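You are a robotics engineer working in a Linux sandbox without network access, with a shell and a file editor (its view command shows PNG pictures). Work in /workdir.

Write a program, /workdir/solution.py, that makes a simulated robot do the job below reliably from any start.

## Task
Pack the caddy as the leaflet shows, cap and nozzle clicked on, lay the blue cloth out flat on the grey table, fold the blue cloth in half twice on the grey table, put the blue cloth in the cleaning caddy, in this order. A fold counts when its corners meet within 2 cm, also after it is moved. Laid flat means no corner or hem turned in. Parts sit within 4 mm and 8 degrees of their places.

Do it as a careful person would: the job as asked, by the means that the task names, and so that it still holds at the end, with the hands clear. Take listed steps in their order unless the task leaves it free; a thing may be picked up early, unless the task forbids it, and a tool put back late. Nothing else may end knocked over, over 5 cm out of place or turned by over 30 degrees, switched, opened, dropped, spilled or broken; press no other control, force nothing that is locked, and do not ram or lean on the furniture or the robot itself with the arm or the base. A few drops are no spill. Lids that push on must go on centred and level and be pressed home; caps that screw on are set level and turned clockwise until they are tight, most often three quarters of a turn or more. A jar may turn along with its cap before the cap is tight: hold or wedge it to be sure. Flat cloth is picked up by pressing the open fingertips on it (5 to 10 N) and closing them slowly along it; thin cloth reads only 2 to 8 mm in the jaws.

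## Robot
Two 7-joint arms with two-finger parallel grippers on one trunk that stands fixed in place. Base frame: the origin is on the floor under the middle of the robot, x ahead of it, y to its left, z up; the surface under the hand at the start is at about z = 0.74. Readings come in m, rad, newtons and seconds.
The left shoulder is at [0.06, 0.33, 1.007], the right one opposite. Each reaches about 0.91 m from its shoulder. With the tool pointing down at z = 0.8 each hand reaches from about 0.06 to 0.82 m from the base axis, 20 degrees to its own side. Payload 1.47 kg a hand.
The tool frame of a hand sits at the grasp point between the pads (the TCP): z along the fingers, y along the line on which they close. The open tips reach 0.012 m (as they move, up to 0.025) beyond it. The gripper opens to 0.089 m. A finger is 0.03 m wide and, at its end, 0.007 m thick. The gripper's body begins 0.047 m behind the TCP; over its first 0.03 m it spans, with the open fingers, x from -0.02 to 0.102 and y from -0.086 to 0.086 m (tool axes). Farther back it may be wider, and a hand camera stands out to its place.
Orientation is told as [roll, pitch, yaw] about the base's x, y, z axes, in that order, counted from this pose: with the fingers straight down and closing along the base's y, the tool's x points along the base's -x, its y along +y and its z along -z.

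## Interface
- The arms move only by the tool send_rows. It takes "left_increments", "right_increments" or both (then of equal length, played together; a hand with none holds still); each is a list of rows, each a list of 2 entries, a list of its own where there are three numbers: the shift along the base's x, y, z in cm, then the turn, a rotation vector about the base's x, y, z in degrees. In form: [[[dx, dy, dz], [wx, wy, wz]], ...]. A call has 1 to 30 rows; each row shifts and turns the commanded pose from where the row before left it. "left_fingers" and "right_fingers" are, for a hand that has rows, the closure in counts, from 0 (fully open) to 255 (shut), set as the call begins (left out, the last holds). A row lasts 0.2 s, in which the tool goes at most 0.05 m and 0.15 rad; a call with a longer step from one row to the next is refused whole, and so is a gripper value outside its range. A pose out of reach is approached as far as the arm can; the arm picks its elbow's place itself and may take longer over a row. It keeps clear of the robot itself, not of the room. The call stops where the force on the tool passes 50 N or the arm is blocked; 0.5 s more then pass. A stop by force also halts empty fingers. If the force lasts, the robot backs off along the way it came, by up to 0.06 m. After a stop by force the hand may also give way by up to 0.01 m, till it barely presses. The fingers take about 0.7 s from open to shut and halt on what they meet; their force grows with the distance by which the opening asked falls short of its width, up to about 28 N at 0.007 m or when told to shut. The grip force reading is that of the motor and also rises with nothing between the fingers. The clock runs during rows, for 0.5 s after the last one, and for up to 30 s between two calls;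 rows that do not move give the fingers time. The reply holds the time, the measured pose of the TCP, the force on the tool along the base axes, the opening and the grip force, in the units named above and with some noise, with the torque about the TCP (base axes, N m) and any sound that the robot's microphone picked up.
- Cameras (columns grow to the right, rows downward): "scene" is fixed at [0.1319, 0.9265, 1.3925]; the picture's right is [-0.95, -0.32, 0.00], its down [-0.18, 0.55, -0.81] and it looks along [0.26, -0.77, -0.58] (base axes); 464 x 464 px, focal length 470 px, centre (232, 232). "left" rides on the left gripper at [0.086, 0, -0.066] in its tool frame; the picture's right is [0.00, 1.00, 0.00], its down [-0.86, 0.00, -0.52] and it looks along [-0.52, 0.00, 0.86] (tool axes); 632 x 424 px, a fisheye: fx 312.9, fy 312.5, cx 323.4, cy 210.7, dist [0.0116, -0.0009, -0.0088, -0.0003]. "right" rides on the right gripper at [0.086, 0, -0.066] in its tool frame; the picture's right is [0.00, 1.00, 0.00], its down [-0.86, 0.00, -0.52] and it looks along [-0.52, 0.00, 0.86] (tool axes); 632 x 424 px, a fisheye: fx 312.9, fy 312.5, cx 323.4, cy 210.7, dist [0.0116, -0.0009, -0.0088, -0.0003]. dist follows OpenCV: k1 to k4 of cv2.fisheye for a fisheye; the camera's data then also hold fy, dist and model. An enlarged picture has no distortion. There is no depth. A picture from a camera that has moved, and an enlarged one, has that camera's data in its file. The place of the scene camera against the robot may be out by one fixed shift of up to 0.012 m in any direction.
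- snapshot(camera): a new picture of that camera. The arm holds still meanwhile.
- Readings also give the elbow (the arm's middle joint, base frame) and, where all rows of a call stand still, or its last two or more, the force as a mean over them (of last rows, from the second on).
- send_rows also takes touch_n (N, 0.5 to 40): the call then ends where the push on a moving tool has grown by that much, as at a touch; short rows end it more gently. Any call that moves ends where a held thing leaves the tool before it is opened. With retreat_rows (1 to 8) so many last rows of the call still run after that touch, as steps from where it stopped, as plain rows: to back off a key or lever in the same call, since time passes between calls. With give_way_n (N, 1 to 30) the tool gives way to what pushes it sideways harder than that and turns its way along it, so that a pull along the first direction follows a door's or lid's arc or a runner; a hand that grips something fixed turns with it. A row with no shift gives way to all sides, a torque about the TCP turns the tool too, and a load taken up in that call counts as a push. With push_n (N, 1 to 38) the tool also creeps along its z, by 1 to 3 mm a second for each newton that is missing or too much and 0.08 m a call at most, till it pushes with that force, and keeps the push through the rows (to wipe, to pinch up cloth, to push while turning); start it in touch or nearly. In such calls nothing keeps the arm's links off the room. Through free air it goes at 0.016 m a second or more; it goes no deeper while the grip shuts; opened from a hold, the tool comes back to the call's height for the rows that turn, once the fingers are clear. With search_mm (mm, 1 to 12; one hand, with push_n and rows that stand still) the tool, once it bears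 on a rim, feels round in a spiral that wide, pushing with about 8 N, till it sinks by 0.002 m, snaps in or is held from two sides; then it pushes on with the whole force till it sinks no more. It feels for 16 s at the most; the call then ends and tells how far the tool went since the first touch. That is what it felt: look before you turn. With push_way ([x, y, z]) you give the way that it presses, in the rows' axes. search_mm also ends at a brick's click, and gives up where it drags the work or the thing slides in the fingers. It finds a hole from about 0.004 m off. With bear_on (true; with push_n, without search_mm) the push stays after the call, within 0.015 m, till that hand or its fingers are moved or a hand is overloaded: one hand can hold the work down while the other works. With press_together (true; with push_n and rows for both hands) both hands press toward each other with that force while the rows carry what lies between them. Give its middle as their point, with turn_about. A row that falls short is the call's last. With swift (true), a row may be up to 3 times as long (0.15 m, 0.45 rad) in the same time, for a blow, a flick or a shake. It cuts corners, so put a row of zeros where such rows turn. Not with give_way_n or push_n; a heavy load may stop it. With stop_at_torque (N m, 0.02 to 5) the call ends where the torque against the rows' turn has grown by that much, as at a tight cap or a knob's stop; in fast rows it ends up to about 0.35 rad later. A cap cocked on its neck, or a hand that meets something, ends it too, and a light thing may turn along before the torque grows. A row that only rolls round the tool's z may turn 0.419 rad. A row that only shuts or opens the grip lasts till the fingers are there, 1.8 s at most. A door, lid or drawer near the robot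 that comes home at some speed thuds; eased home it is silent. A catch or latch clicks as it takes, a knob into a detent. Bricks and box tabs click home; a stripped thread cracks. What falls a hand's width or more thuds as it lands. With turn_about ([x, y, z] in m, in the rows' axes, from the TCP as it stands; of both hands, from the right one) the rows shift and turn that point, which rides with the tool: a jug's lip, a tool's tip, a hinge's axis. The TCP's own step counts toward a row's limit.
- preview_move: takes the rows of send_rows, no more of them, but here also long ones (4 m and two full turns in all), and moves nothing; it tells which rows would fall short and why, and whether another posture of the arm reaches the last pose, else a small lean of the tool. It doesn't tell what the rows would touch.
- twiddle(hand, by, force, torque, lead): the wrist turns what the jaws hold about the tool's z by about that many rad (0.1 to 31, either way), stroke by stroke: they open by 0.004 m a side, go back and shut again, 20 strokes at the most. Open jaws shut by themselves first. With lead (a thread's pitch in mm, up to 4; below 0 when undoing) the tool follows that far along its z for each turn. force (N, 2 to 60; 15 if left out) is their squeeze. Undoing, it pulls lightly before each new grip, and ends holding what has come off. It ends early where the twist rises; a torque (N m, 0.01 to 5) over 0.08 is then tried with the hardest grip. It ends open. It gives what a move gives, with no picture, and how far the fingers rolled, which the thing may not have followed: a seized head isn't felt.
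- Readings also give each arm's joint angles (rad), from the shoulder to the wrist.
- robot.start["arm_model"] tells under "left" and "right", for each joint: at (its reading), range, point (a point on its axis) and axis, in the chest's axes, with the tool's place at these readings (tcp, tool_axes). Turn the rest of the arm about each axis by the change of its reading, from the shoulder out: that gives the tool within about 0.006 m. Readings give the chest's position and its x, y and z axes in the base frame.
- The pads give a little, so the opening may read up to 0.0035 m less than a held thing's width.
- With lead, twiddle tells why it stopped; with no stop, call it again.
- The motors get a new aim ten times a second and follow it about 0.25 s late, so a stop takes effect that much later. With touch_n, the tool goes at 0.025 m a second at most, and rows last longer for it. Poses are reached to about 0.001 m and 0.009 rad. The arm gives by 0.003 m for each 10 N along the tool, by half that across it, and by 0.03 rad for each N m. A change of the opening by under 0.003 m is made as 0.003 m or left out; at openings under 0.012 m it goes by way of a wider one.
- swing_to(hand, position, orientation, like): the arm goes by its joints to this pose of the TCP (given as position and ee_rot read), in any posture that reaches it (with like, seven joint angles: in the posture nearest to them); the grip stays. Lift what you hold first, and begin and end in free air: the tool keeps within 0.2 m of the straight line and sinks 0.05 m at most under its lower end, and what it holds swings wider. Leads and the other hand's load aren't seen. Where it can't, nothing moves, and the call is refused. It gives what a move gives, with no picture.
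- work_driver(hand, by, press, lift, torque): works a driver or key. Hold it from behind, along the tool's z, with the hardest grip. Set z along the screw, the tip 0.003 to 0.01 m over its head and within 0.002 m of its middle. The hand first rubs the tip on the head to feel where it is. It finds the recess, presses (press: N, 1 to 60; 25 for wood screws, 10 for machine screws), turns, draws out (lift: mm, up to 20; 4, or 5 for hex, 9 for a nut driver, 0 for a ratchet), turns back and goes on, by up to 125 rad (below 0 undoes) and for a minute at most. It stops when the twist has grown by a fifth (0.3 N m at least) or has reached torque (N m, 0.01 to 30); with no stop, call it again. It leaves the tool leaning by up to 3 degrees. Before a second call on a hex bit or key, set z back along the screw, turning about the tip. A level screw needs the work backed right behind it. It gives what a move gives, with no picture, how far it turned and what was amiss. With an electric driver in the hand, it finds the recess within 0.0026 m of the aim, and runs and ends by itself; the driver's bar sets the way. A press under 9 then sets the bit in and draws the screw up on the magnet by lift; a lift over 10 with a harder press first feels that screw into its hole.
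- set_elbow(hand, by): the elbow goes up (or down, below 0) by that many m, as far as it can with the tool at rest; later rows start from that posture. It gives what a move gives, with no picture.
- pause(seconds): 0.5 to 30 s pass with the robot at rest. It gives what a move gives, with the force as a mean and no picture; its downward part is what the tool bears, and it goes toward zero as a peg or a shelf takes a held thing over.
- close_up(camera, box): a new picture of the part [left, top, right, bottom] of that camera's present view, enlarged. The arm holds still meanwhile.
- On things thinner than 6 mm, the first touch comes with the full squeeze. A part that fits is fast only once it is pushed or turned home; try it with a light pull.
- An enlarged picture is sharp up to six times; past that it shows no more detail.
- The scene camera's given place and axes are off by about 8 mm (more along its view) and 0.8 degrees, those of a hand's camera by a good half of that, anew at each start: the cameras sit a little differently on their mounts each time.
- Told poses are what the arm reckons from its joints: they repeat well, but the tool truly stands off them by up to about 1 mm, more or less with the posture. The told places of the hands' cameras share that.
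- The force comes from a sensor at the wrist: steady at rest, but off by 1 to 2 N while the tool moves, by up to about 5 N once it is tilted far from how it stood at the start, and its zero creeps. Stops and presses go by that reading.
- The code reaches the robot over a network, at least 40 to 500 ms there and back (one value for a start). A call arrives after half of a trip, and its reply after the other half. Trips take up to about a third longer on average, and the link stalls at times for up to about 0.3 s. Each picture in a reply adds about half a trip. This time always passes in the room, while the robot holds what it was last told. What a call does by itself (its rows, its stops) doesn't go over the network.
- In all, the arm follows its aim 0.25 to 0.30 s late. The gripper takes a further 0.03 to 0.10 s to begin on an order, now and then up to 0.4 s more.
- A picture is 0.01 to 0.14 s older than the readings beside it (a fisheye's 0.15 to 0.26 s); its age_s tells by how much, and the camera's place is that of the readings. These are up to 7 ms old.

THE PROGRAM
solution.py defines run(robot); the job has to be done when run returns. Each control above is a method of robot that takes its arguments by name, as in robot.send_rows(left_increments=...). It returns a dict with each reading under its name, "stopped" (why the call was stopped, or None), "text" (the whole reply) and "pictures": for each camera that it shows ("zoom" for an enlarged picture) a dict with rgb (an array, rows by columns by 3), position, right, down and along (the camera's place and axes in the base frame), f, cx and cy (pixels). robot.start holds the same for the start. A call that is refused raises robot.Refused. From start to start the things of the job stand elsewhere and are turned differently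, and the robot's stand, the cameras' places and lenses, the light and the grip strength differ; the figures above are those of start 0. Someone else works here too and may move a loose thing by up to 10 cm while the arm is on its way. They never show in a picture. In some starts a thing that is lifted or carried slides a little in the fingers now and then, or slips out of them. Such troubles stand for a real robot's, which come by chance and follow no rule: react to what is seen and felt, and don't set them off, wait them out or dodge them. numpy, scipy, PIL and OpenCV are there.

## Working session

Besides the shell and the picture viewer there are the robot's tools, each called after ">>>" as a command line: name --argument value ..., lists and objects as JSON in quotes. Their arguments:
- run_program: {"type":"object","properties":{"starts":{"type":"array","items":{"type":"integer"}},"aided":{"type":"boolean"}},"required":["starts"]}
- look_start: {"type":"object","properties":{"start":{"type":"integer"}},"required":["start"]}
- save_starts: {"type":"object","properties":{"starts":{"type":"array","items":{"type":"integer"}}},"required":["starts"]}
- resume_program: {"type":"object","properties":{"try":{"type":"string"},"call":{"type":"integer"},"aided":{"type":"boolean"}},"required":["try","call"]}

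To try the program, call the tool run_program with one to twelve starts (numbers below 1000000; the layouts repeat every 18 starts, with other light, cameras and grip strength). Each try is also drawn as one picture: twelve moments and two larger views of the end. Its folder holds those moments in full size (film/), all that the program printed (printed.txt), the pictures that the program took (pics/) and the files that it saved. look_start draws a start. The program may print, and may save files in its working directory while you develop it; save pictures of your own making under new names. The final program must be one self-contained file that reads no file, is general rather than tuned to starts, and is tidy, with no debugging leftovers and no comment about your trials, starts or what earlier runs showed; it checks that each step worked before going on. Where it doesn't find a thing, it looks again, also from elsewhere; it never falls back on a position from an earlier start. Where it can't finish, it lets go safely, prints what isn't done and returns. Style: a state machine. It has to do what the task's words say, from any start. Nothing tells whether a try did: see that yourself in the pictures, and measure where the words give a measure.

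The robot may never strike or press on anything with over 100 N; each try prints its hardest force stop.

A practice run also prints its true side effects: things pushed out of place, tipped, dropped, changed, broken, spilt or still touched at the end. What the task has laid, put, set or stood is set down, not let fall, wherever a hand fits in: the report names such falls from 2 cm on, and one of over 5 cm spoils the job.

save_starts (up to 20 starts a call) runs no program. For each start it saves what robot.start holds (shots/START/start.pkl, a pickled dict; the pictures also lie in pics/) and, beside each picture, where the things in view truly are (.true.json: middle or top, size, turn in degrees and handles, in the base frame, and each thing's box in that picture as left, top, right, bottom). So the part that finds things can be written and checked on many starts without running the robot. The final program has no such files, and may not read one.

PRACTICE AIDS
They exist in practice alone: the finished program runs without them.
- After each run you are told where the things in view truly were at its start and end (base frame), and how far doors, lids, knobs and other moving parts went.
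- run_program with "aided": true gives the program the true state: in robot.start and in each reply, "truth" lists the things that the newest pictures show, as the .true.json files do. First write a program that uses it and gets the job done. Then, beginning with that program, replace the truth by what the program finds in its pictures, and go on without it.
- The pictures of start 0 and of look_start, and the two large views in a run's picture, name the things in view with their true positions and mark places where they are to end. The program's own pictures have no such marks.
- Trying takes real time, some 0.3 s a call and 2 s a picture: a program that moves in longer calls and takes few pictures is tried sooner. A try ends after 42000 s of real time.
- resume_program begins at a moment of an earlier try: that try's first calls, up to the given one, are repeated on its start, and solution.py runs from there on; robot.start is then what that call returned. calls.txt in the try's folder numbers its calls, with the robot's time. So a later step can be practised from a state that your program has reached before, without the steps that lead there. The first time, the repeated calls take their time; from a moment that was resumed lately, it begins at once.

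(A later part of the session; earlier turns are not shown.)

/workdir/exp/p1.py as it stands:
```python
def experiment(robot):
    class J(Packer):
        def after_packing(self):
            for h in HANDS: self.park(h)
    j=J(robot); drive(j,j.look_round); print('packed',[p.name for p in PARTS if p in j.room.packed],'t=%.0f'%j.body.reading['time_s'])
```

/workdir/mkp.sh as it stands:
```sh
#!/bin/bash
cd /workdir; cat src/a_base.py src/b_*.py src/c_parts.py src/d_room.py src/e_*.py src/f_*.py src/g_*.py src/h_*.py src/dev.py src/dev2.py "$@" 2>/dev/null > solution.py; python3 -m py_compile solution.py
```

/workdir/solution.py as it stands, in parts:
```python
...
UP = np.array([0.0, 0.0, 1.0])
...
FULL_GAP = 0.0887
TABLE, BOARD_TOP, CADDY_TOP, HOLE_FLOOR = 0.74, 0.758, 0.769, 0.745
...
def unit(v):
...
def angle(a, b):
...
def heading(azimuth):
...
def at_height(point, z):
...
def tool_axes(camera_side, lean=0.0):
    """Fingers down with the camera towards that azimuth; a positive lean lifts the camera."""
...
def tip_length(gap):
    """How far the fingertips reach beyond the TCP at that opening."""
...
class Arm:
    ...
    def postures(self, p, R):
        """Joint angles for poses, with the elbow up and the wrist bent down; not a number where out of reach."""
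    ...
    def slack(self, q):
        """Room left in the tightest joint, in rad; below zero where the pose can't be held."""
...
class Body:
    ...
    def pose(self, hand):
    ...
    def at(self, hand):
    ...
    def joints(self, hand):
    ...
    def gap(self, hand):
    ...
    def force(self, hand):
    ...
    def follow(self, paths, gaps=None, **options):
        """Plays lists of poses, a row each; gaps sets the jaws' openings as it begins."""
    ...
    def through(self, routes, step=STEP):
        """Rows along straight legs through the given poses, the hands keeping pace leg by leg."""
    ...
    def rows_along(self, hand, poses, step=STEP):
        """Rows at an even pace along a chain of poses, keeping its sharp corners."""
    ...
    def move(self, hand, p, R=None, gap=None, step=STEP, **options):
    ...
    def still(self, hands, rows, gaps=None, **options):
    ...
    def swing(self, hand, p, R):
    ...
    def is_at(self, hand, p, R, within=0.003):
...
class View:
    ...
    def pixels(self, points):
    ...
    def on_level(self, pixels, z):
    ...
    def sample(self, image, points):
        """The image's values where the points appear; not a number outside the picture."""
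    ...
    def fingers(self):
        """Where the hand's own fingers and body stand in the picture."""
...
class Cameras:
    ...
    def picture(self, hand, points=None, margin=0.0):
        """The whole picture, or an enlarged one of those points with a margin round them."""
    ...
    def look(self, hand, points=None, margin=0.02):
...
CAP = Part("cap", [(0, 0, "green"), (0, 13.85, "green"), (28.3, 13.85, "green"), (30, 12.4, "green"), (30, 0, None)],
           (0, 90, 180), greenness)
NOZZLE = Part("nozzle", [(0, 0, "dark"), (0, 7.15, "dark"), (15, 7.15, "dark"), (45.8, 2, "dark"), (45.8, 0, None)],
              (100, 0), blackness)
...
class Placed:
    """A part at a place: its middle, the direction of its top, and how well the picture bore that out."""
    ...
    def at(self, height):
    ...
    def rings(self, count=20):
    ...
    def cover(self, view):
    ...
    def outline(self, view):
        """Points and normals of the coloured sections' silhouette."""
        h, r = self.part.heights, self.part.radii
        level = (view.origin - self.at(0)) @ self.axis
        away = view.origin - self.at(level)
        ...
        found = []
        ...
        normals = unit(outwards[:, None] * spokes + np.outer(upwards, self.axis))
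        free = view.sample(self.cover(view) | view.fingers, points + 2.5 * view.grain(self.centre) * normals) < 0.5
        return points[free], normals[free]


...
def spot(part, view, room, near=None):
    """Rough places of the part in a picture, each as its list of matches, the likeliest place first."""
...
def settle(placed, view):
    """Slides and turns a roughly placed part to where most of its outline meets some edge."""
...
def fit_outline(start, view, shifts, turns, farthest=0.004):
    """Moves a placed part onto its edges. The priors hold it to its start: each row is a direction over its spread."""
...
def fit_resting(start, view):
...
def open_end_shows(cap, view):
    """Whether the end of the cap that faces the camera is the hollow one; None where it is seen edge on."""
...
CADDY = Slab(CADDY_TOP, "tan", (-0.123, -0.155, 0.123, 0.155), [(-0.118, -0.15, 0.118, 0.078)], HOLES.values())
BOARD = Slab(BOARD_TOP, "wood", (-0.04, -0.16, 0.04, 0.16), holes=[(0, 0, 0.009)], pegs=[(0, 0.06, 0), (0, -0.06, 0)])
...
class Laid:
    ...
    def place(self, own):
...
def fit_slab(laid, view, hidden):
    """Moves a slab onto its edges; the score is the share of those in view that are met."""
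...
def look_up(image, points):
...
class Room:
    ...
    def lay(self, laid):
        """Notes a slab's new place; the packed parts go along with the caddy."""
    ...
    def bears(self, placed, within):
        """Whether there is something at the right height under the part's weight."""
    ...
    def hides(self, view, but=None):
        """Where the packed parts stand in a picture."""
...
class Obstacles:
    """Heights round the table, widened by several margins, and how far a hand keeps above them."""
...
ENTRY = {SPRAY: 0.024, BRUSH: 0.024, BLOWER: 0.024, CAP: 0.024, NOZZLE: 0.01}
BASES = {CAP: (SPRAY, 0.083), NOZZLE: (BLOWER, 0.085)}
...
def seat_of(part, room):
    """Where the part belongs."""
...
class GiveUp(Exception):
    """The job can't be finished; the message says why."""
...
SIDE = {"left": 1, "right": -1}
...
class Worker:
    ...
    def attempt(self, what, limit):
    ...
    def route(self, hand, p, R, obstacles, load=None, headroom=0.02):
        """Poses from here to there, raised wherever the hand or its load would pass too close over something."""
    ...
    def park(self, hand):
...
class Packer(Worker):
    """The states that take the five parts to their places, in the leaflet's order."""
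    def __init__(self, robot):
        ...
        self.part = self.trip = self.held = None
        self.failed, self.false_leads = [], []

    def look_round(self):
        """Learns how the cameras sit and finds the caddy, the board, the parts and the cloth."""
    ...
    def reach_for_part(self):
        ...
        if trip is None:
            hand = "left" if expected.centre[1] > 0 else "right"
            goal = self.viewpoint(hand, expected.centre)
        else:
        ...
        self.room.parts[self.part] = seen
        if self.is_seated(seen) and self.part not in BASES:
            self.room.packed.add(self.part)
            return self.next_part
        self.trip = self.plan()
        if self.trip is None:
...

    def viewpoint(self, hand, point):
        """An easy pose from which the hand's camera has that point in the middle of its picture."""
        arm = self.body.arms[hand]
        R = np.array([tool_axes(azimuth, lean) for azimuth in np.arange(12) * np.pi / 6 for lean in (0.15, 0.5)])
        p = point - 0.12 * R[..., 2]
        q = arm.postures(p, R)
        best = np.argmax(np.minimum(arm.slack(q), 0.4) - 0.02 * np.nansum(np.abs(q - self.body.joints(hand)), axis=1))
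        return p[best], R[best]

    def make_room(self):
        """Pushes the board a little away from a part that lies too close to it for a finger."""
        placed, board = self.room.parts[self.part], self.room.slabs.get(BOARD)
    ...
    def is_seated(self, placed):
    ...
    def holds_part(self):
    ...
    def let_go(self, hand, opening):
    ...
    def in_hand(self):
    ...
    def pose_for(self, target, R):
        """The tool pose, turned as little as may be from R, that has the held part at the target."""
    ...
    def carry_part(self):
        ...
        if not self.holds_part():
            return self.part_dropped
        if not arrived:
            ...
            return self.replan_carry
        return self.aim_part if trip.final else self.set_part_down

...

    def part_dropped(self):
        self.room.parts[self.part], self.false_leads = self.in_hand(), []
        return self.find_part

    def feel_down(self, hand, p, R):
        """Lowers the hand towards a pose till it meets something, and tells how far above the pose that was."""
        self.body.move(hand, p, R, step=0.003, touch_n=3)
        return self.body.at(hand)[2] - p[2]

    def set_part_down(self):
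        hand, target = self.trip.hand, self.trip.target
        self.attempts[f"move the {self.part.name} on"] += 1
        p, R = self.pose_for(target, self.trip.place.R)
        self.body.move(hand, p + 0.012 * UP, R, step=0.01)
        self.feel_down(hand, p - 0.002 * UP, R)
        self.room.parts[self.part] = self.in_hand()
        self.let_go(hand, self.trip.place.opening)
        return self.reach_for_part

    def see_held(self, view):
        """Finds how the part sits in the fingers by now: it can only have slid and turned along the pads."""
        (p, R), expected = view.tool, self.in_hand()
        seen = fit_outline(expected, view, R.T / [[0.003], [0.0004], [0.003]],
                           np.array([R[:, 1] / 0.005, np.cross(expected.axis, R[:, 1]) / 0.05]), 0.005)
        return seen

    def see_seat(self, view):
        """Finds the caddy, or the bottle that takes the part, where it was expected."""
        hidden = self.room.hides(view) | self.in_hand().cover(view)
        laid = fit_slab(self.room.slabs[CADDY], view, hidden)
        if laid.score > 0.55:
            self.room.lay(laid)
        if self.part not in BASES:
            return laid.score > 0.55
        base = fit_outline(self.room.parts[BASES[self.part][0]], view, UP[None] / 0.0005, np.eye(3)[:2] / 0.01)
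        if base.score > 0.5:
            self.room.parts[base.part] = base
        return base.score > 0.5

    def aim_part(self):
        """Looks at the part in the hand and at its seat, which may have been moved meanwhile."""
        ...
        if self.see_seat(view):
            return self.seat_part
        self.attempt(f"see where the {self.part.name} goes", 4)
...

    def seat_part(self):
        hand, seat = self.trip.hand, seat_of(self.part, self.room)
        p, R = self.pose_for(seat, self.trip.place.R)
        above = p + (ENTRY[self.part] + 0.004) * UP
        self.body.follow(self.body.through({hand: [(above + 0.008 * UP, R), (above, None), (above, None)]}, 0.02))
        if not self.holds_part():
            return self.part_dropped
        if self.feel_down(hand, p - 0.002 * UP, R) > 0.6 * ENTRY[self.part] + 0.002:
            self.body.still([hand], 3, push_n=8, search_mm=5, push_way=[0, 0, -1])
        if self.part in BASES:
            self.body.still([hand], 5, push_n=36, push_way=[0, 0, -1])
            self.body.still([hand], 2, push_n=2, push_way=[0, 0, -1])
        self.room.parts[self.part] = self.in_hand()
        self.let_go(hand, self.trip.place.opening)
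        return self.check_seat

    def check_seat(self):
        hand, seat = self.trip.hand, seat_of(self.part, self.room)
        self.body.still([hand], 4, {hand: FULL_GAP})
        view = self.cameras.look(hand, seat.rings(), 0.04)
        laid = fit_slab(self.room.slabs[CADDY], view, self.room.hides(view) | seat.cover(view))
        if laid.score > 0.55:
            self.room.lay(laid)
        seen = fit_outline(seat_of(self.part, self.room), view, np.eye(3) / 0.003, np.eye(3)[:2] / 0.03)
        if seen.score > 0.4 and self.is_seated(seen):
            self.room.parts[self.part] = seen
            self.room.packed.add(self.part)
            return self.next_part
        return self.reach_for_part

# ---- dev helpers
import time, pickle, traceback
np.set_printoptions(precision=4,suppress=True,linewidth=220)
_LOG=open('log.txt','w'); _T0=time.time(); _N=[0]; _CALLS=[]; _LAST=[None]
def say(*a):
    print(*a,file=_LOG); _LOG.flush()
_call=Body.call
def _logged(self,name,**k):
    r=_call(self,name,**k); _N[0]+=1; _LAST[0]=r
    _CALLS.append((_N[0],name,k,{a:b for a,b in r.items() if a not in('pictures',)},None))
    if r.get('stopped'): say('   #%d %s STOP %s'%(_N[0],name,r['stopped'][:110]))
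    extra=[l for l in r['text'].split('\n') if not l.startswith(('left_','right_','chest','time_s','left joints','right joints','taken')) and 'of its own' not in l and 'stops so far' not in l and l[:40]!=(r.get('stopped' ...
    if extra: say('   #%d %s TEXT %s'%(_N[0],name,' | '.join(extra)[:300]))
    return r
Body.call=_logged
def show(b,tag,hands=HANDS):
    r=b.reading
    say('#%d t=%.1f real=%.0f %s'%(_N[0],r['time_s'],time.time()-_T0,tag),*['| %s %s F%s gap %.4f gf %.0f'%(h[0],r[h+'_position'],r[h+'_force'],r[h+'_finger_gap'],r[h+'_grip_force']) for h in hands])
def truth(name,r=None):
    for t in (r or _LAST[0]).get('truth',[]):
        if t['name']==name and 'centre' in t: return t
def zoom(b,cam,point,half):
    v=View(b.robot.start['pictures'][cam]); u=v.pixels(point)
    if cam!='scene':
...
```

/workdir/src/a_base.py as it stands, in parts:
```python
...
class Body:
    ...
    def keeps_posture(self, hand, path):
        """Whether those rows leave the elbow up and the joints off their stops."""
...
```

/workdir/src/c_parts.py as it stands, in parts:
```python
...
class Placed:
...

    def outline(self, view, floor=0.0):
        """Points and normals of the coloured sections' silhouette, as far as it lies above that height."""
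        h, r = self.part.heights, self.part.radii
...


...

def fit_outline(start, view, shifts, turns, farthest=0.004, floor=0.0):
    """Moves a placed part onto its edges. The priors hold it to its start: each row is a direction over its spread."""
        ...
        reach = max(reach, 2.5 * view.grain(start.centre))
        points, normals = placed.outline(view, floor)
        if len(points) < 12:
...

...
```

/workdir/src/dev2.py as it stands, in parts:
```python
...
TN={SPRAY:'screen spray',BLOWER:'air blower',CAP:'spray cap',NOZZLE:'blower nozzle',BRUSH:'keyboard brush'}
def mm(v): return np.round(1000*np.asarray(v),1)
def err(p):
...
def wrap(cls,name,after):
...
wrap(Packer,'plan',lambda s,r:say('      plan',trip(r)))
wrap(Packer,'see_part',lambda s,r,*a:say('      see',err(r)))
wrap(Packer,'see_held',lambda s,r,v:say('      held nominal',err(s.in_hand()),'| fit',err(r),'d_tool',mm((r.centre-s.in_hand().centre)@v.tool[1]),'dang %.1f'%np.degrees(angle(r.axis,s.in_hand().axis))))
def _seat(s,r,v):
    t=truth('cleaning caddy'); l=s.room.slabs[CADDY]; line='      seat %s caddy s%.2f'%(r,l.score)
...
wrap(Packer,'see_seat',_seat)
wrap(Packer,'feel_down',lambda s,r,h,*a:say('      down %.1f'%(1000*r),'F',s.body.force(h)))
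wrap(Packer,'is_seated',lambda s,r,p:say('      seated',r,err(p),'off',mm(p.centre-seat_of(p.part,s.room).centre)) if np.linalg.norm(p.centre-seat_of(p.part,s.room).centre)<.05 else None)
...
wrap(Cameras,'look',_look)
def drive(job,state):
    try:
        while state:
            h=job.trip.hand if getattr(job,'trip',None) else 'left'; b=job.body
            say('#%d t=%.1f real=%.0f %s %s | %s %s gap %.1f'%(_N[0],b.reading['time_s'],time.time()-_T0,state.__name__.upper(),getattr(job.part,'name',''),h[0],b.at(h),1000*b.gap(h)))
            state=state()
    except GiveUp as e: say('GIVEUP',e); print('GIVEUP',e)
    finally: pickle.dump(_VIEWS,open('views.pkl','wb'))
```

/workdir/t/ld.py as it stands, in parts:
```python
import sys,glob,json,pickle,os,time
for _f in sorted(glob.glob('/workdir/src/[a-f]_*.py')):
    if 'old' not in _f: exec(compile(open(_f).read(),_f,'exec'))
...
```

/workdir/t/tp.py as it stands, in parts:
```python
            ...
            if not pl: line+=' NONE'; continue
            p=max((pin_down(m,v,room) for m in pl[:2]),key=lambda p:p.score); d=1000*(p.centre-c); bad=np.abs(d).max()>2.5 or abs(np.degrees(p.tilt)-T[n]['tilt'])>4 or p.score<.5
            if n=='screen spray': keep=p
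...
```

View /workdir/v/a.png

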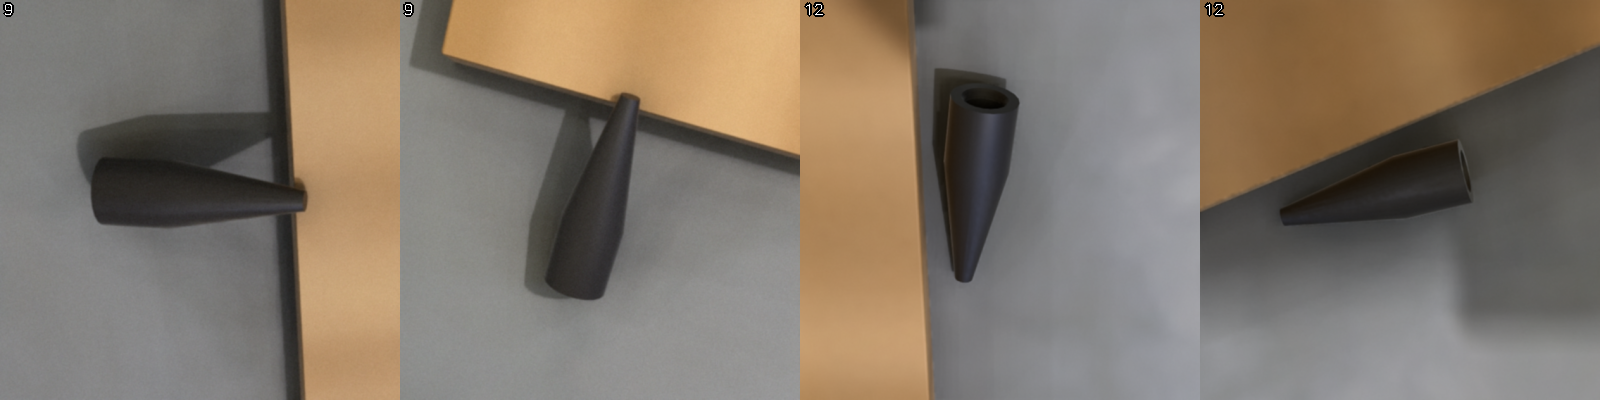

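```bash
cd /workdir; cat > t/ed.py <<'E'
def sub(f,a,b,n=1):
    s=open(f).read(); assert s.count(a)>=1,(f,a); open(f,'w').write(s.replace(a,b) if n==0 else s.replace(a,b,n))
def func(f,name,new):
    """replace a def (method or function) by new text"""
    import re
    s=open(f).read(); m=re.search(r'^( *)def %s\('%name,s,re.M); assert m,(f,name); ind=len(m.group(1)); lines=s[m.start():].split('\n'); k=1
    while k<len(lines) and (not lines[k].strip() or len(lines[k])-len(lines[k].lstrip())>ind): k+=1
    while not lines[k-1].strip(): k-=1
    open(f,'w').write(s[:m.start()]+new.strip('\n')+'\n'+'\n'.join(lines[k:]))
A,B,C,D,E,F,G,H=['/workdir/src/'+n+'.py' for n in('a_base','b_sight','c_parts','d_room','e_plan','f_cloth','g_pack','h_fold')]
E
python3 - <<'E'
exec(open('/workdir/t/ed.py').read())
func(C,'pin_down','''
def propped_up(placed, view, room):
    """A lying part with its top end lifted on to the board, if that is where the end appears."""
    part = placed.part
    heights = np.array([[TABLE + part.radii[1]], [BOARD_TOP + part.radii[-2]]])
    foot, tip = view.on_level(view.pixels(placed.at([0, part.length])), heights)
    floors = look_up(room.floors(), np.array([foot, tip]))
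    if abs(placed.axis[2]) > 0.3 or not np.allclose(floors, [TABLE, BOARD_TOP]):
        return replace(placed, score=0.0)
    return fit_resting(Placed(part, (foot + tip) / 2, unit(tip - foot)), view)


def pin_down(matches, view, room):
    """The exact place of a part from its rough matches."""
    kinds = {}
    for placed in matches:
        forward = placed.axis[:2] @ matches[0].axis[:2] >= 0
        kinds.setdefault((round(placed.tilt, 2), round(placed.centre[2], 3), forward), placed)
    fits = [fit_resting(placed, view) for placed in kinds.values() if placed.score > matches[0].score - 0.35]
    best = max(fits, key=lambda placed: placed.score + 0.3 * room.bears(placed, 0.003))
    propped = propped_up(best, view, room)
    if propped.score > max(best.score - 0.03, 0.4):
        return propped
    if best.score < 0.45:
        loose = fit_outline(best, view, UP[None] / 0.01, np.eye(3) / 0.3)
        best = replace(loose, score=loose.score - 0.15) if loose.score > best.score + 0.2 else best
    if best.part is CAP:
        hollow = open_end_shows(best, view)
        if hollow is not None and hollow == ((view.origin - best.centre) @ best.axis > 0):
            best = replace(fit_resting(replace(best, axis=-best.axis), view), score=best.score)
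    return best
''')
func(G,'travel','''
    def change_posture(self, hand, p, R):
        """Lifts the hand well clear and swings the arm into its usual posture on the way to a pose."""
        def aloft(p, R):
            places = np.linspace(at_height(p, 1.02), [0.42, 0.25 * SIDE[hand], 1.02], 6)
            arm = self.body.arms[hand]
            return places[np.minimum(arm.slack(arm.postures(places, np.array([R] * 6))), 0.25).argmax()], R

        here, turned = self.body.pose(hand)
        if here[2] < 1.0:
            self.body.follow(self.body.through({hand: [(at_height(here, max(here[2], 0.93)), None), aloft(here, turned)]}))
        self.body.swing(hand, *aloft(p, R))

    def path_to(self, hand, p, R, obstacles, load):
        path = self.body.rows_along(hand, self.route(hand, p, R, obstacles, load)) + [(p, R)] * 2
        if self.body.keeps_posture(hand, path):
            return path
        self.change_posture(hand, p, R)
        return self.body.rows_along(hand, self.route(hand, p, R, obstacles, load)) + [(p, R)] * 2

    def travel(self, goals, load=None, but=(), gaps=None):
        """Takes hands to poses clear of everything known, and tells whether they got there."""
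        goals = {hand: goal for hand, goal in goals.items() if not self.body.is_at(hand, *goal)}
        if goals:
            obstacles = Obstacles(self.room.heights(but))
            paths = {hand: self.path_to(hand, *goal, obstacles, load) for hand, goal in goals.items()}
            if self.body.follow(paths, gaps)["stopped"]:
                return False
        for hand, goal in goals.items():
            if not self.body.is_at(hand, *goal, 0.005) and self.body.is_at(hand, *goal, 0.03):
                self.body.move(hand, *goal)
        return all(self.body.is_at(hand, *goal, 0.005) for hand, goal in goals.items())
''')
func(G,'see_part','''
    def see_seated(self, view):
        """The part at its place in the caddy, if that is what the picture shows."""
        seat = seat_of(self.part, self.room)
        laid = fit_slab(self.room.slabs[CADDY], view, self.room.hides(view) | seat.cover(view))
        if laid.score > 0.55:
            self.room.lay(laid)
        seen = fit_outline(seat_of(self.part, self.room), view, np.eye(3) / 0.003, np.eye(3)[:2] / 0.02,
                           floor=CADDY_TOP + 0.003)
        return seen if seen.score > 0.4 and self.is_seated(seen) else None

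    def see_part(self, hand, expected):
        """The exact place of the part, looked for where it should be and then in the whole view."""
        for points in (expected.rings(), None):
            view = self.cameras.look(hand, points, 0.025)
            if np.linalg.norm(expected.centre - seat_of(self.part, self.room).centre) < 0.045:
                seen = self.see_seated(view)
                if seen is not None:
                    return seen
            places = [(pin_down(matches, view, self.room), matches[0].score)
                      for matches in spot(self.part, view, self.room, expected.centre)[:3]]
            best, _ = max(places, key=lambda pair: pair[0].score + 1.5 * pair[1], default=(None, 0))
            if best is not None and best.score > 0.42:
                if BOARD in self.room.slabs and points is not None:
                    laid = fit_slab(self.room.slabs[BOARD], view, best.cover(view))
                    self.room.slabs[BOARD] = laid if laid.score > 0.5 else self.room.slabs[BOARD]
                return best if points is not None else replace(best, score=0.0)
        return None
''')
func(G,'viewpoint','''
    def viewpoint(self, hand, point):
        """An easy pose from which the hand's camera has that point near the middle of its picture."""
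        arm = self.body.arms[hand]
        R = np.array([tool_axes(azimuth, lean) for azimuth in np.arange(12) * np.pi / 6 for lean in (0.15, 0.5)])
        p = at_height(point, max(point[2], TABLE + 0.03)) - 0.12 * R[..., 2]
        q = arm.postures(p, R)
        effort = np.nan_to_num(np.abs(q - self.body.joints(hand)).sum(1))
        best = np.argmax(np.minimum(arm.slack(q), 0.4) - 0.02 * effort)
        return p[best], R[best]
''')
sub(G,'''        if self.is_seated(seen) and self.part not in BASES:
            self.room.packed.add(self.part)
            return self.next_part
''','''        if self.is_seated(seen):
            return self.note_packed
''')
func(G,'part_dropped','''
    def part_dropped(self):
        self.room.parts[self.part] = Placed(self.part, at_height(self.in_hand().centre, TABLE + self.part.radius), heading(0))
        self.false_leads, self.held = [], None
        return self.find_part
''')
func(G,'feel_down','''
    def feel_down(self, hand, p, R):
        """Lowers the hand towards a pose till it meets something, and tells how far above the pose that was."""
        self.body.move(hand, p - 0.002 * UP, R, step=0.003, touch_n=3)
        return self.body.at(hand)[2] - p[2]

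    def press(self, hand, force, rows, **options):
        """Bears down with that force, and notes the click of a part that goes home."""
        reply = self.body.still([hand], rows, push_n=force, push_way=[0, 0, -1], **options)
        self.clicked |= "click" in reply["text"]
''')
func(G,'set_part_down','''
    def set_part_down(self):
        hand, target = self.trip.hand, self.trip.target
        self.attempts[f"move the {self.part.name} on"] += 1
        p, R = self.pose_for(target, self.trip.place.R)
        self.body.move(hand, p + 0.012 * UP, R, step=0.01)
        if self.feel_down(hand, p, R) < -0.0015:
            self.press(hand, 2, 2)
        self.release()
        return self.reach_for_part

    def release(self):
        self.room.parts[self.part], self.held = self.in_hand(), None
        self.let_go(self.trip.hand, self.trip.place.opening)
''')
func(G,'see_held','''
    def see_held(self, view):
        """Finds how the part sits in the fingers by now: it can only have slid and turned along the pads."""
        (p, R), expected = view.tool, self.in_hand()
        slides, turns = R.T / [[0.003], [0.0004], [0.003]], np.array([R[:, 1] / 0.005, np.cross(expected.axis, R[:, 1]) / 0.04])
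        seen = fit_outline(expected, view, slides, turns)
        if seen.score < 0.5:
            slid = fit_outline(settle(expected, view, R.T[[0, 2, 1]], 0.0015), view, slides, turns)
            seen = slid if slid.score > seen.score + 0.15 else seen
        if seen.score > 0.5:
            self.held = Placed(self.part, (seen.centre - p) @ R, seen.axis @ R)
        return seen
''')
sub(G,'''        base = fit_outline(self.room.parts[BASES[self.part][0]], view, UP[None] / 0.0005, np.eye(3)[:2] / 0.01)
''','''        base = fit_outline(self.room.parts[BASES[self.part][0]], view, UP[None] / 0.0005, np.eye(3)[:2] / 0.01,
                           floor=CADDY_TOP + 0.003, hidden=self.in_hand().cover(view))
''')
sub(G,'''        return base.score > 0.5

''','''        return max(base.score, laid.score - 0.05) > 0.5

''')
func(G,'seat_part','''
    def seat_part(self):
        hand, seat, entry = self.trip.hand, seat_of(self.part, self.room), ENTRY[self.part]
        tries = self.attempt(f"seat the {self.part.name}", 7)
        p, R = self.pose_for(seat, self.trip.place.R)
        above = p + (entry + 0.004) * UP
        self.body.follow(self.body.through({hand: [(above + 0.008 * UP, R), (above, None), (above, None)]}, 0.02))
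        if not self.holds_part():
            return self.part_dropped
        self.clicked, short = False, self.feel_down(hand, p, R)
        if short > 0.7 * entry:
            self.press(hand, 8, 3, search_mm=5)
        elif short > 0.0015:
            self.press(hand, 5, 2)
        if self.body.at(hand)[2] - p[2] > 0.7 * entry:
            self.body.move(hand, above + 0.015 * UP, R, step=0.01)
            self.failed += [(hand, self.trip.place.p, self.trip.place.R)] * 9 * (tries % 2 == 0)
            return self.carry_part if tries % 2 else self.replan_carry
        if self.part in BASES:
            self.press(hand, 37, 4)
            self.press(hand, 2, 2)
        self.release()
        return self.check_seat
''')
func(G,'check_seat','''
    def check_seat(self):
        hand, seat = self.trip.hand, seat_of(self.part, self.room)
        self.body.still([hand], 1, {hand: FULL_GAP})
        seen = self.see_seated(self.cameras.look(hand, seat.rings(), 0.04))
        if seen is None:
            return self.reach_for_part
        self.room.parts[self.part] = seen
        return self.note_packed

    def note_packed(self):
        if self.part in BASES and not self.clicked:
            return self.press_home
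        self.room.packed.add(self.part)
        self.clicked = False
        return self.next_part

    def press_home(self):
        """Presses on the top of a part that hasn't clicked yet with one of the shut fingers."""
        hand, placed, arm = "right", self.room.parts[self.part], self.body.arms["right"]
        self.attempt(f"click the {self.part.name} on", 3)
        R = np.array([tool_axes(azimuth) for azimuth in np.arange(12) * np.pi / 6])
        p = placed.at(self.part.length) + tip_length(0) * UP + 0.0035 * R[..., 1] * (self.part is NOZZLE)
        q = arm.postures(p, R)
        best = np.argmax(np.minimum(arm.slack(q), 0.4) - 0.03 * np.nan_to_num(np.abs(q - self.body.joints(hand)).sum(1)))
        p, R = p[best], R[best]
        self.park("left")
        self.body.move(hand, self.body.at(hand) + 0.02 * UP)
        if self.travel({hand: (p + 0.03 * UP, R)}, gaps={hand: 0}):
            self.body.move(hand, p + 0.008 * UP, R, step=0.01)
            if self.feel_down(hand, p - 0.003 * UP, R) > 0:
                self.press(hand, 38, 5)
                self.clicked = True
        self.body.move(hand, p + 0.04 * UP, R, step=0.02)
        self.trip = replace(self.trip, hand=hand)
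        return self.check_seat
''')
sub(G,'''        self.failed, self.false_leads = [], []

''','''        self.failed, self.false_leads, self.clicked = [], [], False

''')
sub(C,'''    def outline(self, view, floor=0.0):
        """Points and normals of the coloured sections' silhouette, as far as it lies above that height."""''','''    def outline(self, view, floor=0.0, hidden=False):
        """Points and normals of the coloured sections' silhouette, as far as it shows above that height."""''')
sub(C,'''view.sample(self.cover(view) | view.fingers, points''','''view.sample(self.cover(view) | view.fingers | hidden, points''')
sub(C,'''farthest=0.004, floor=0.0):''','''farthest=0.004, **shown):''')
sub(C,'''placed.outline(view, floor)''','''placed.outline(view, **shown)''')
D2='/workdir/src/dev2.py'
sub(D2,'''wrap(Packer,'see_held',lambda s,r,v:say('      held nominal',err(s.in_hand()),'| fit',err(r),'d_tool',mm((r.centre-s.in_hand().centre)@v.tool[1]),'dang %.1f'%np.degrees(angle(r.axis,s.in_hand().axis))))
''','''_sh=Packer.see_held
def _see_held(s,v):
    n=s.in_hand(); r=_sh(s,v); say('      held nominal',err(n),'| fit',err(r),'d_tool',mm((r.centre-n.centre)@v.tool[1]),'dang %.1f'%np.degrees(angle(r.axis,n.axis))); return r
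Packer.see_held=_see_held
wrap(Packer,'press',lambda s,r,h,f,*a,**k:say('      press',f,k,'z %.4f'%s.body.at(h)[2],'F',s.body.force(h),'gap %.1f'%(1000*s.body.gap(h)),s.clicked,(truth(TN[s.part]) or {}).get('centre')))
wrap(Worker,'change_posture',lambda s,r,h,*a:say('      change_posture',h,s.body.at(h),s.body.joints(h)))
''')
sub(D2,'''            state=state()
''','''            if b.reading['time_s']>LIMIT[0] or sum(job.attempts.values())>LIMIT[1] or any(v>LIMIT[2] for k,v in job.attempts.items() if k.startswith('find')): raise GiveUp('dev limit %s'%dict(job.attempts))
            state=state()
''')
sub(D2,'def drive(','LIMIT=[480,70,4]\ndef drive(')
sub(D2,"h=job.trip.hand if getattr(job,'trip',None) else 'left'","h=job.trip.hand if getattr(job,'trip',None) else 'left'")
E
sed -i 's/p=max((pin_down(m,v,room) for m in pl\[:2\]),key=lambda p:p.score)/p=max(((pin_down(m,v,room),m[0].score) for m in pl[:2]),key=lambda p:p[0].score+1.5*p[1])[0]/' t/tp.py; python3 t/tp.py close 9 14 1 | cut -c1-250; ./mkp.sh exp/p1.py; python3 -m pyflakes solution.py 2>/dev/null | head
```

```text
9 9s  |spr 0.66/1.0 1.00/1.1 |blo 0.95/1.1 0.86/1.1 |cap 0.97/0.5 1.00/0.7 |noz 0.96/0.8 0.96/0.4 |bru 0.49/0.6!![0. 1. 0.] t0 0.78/0.8
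14 10s  |spr 0.73/0.4 0.74/1.1 |blo 0.98/0.5 0.73/0.9 |cap 0.99/1.4 0.99/0.9 |noz 0.91/0.7 0.91/1.1 |bru 0.51/0.4 0.64/0.9
1 7s  |spr 0.72/1.4 0.73/0.7 |blo 0.95/0.5 0.84/0.5 |cap 0.99/1.1 1.00/1.0 |noz 0.91/0.9 0.96/0.2 |bru 0.50/0.3 0.69/0.6
```

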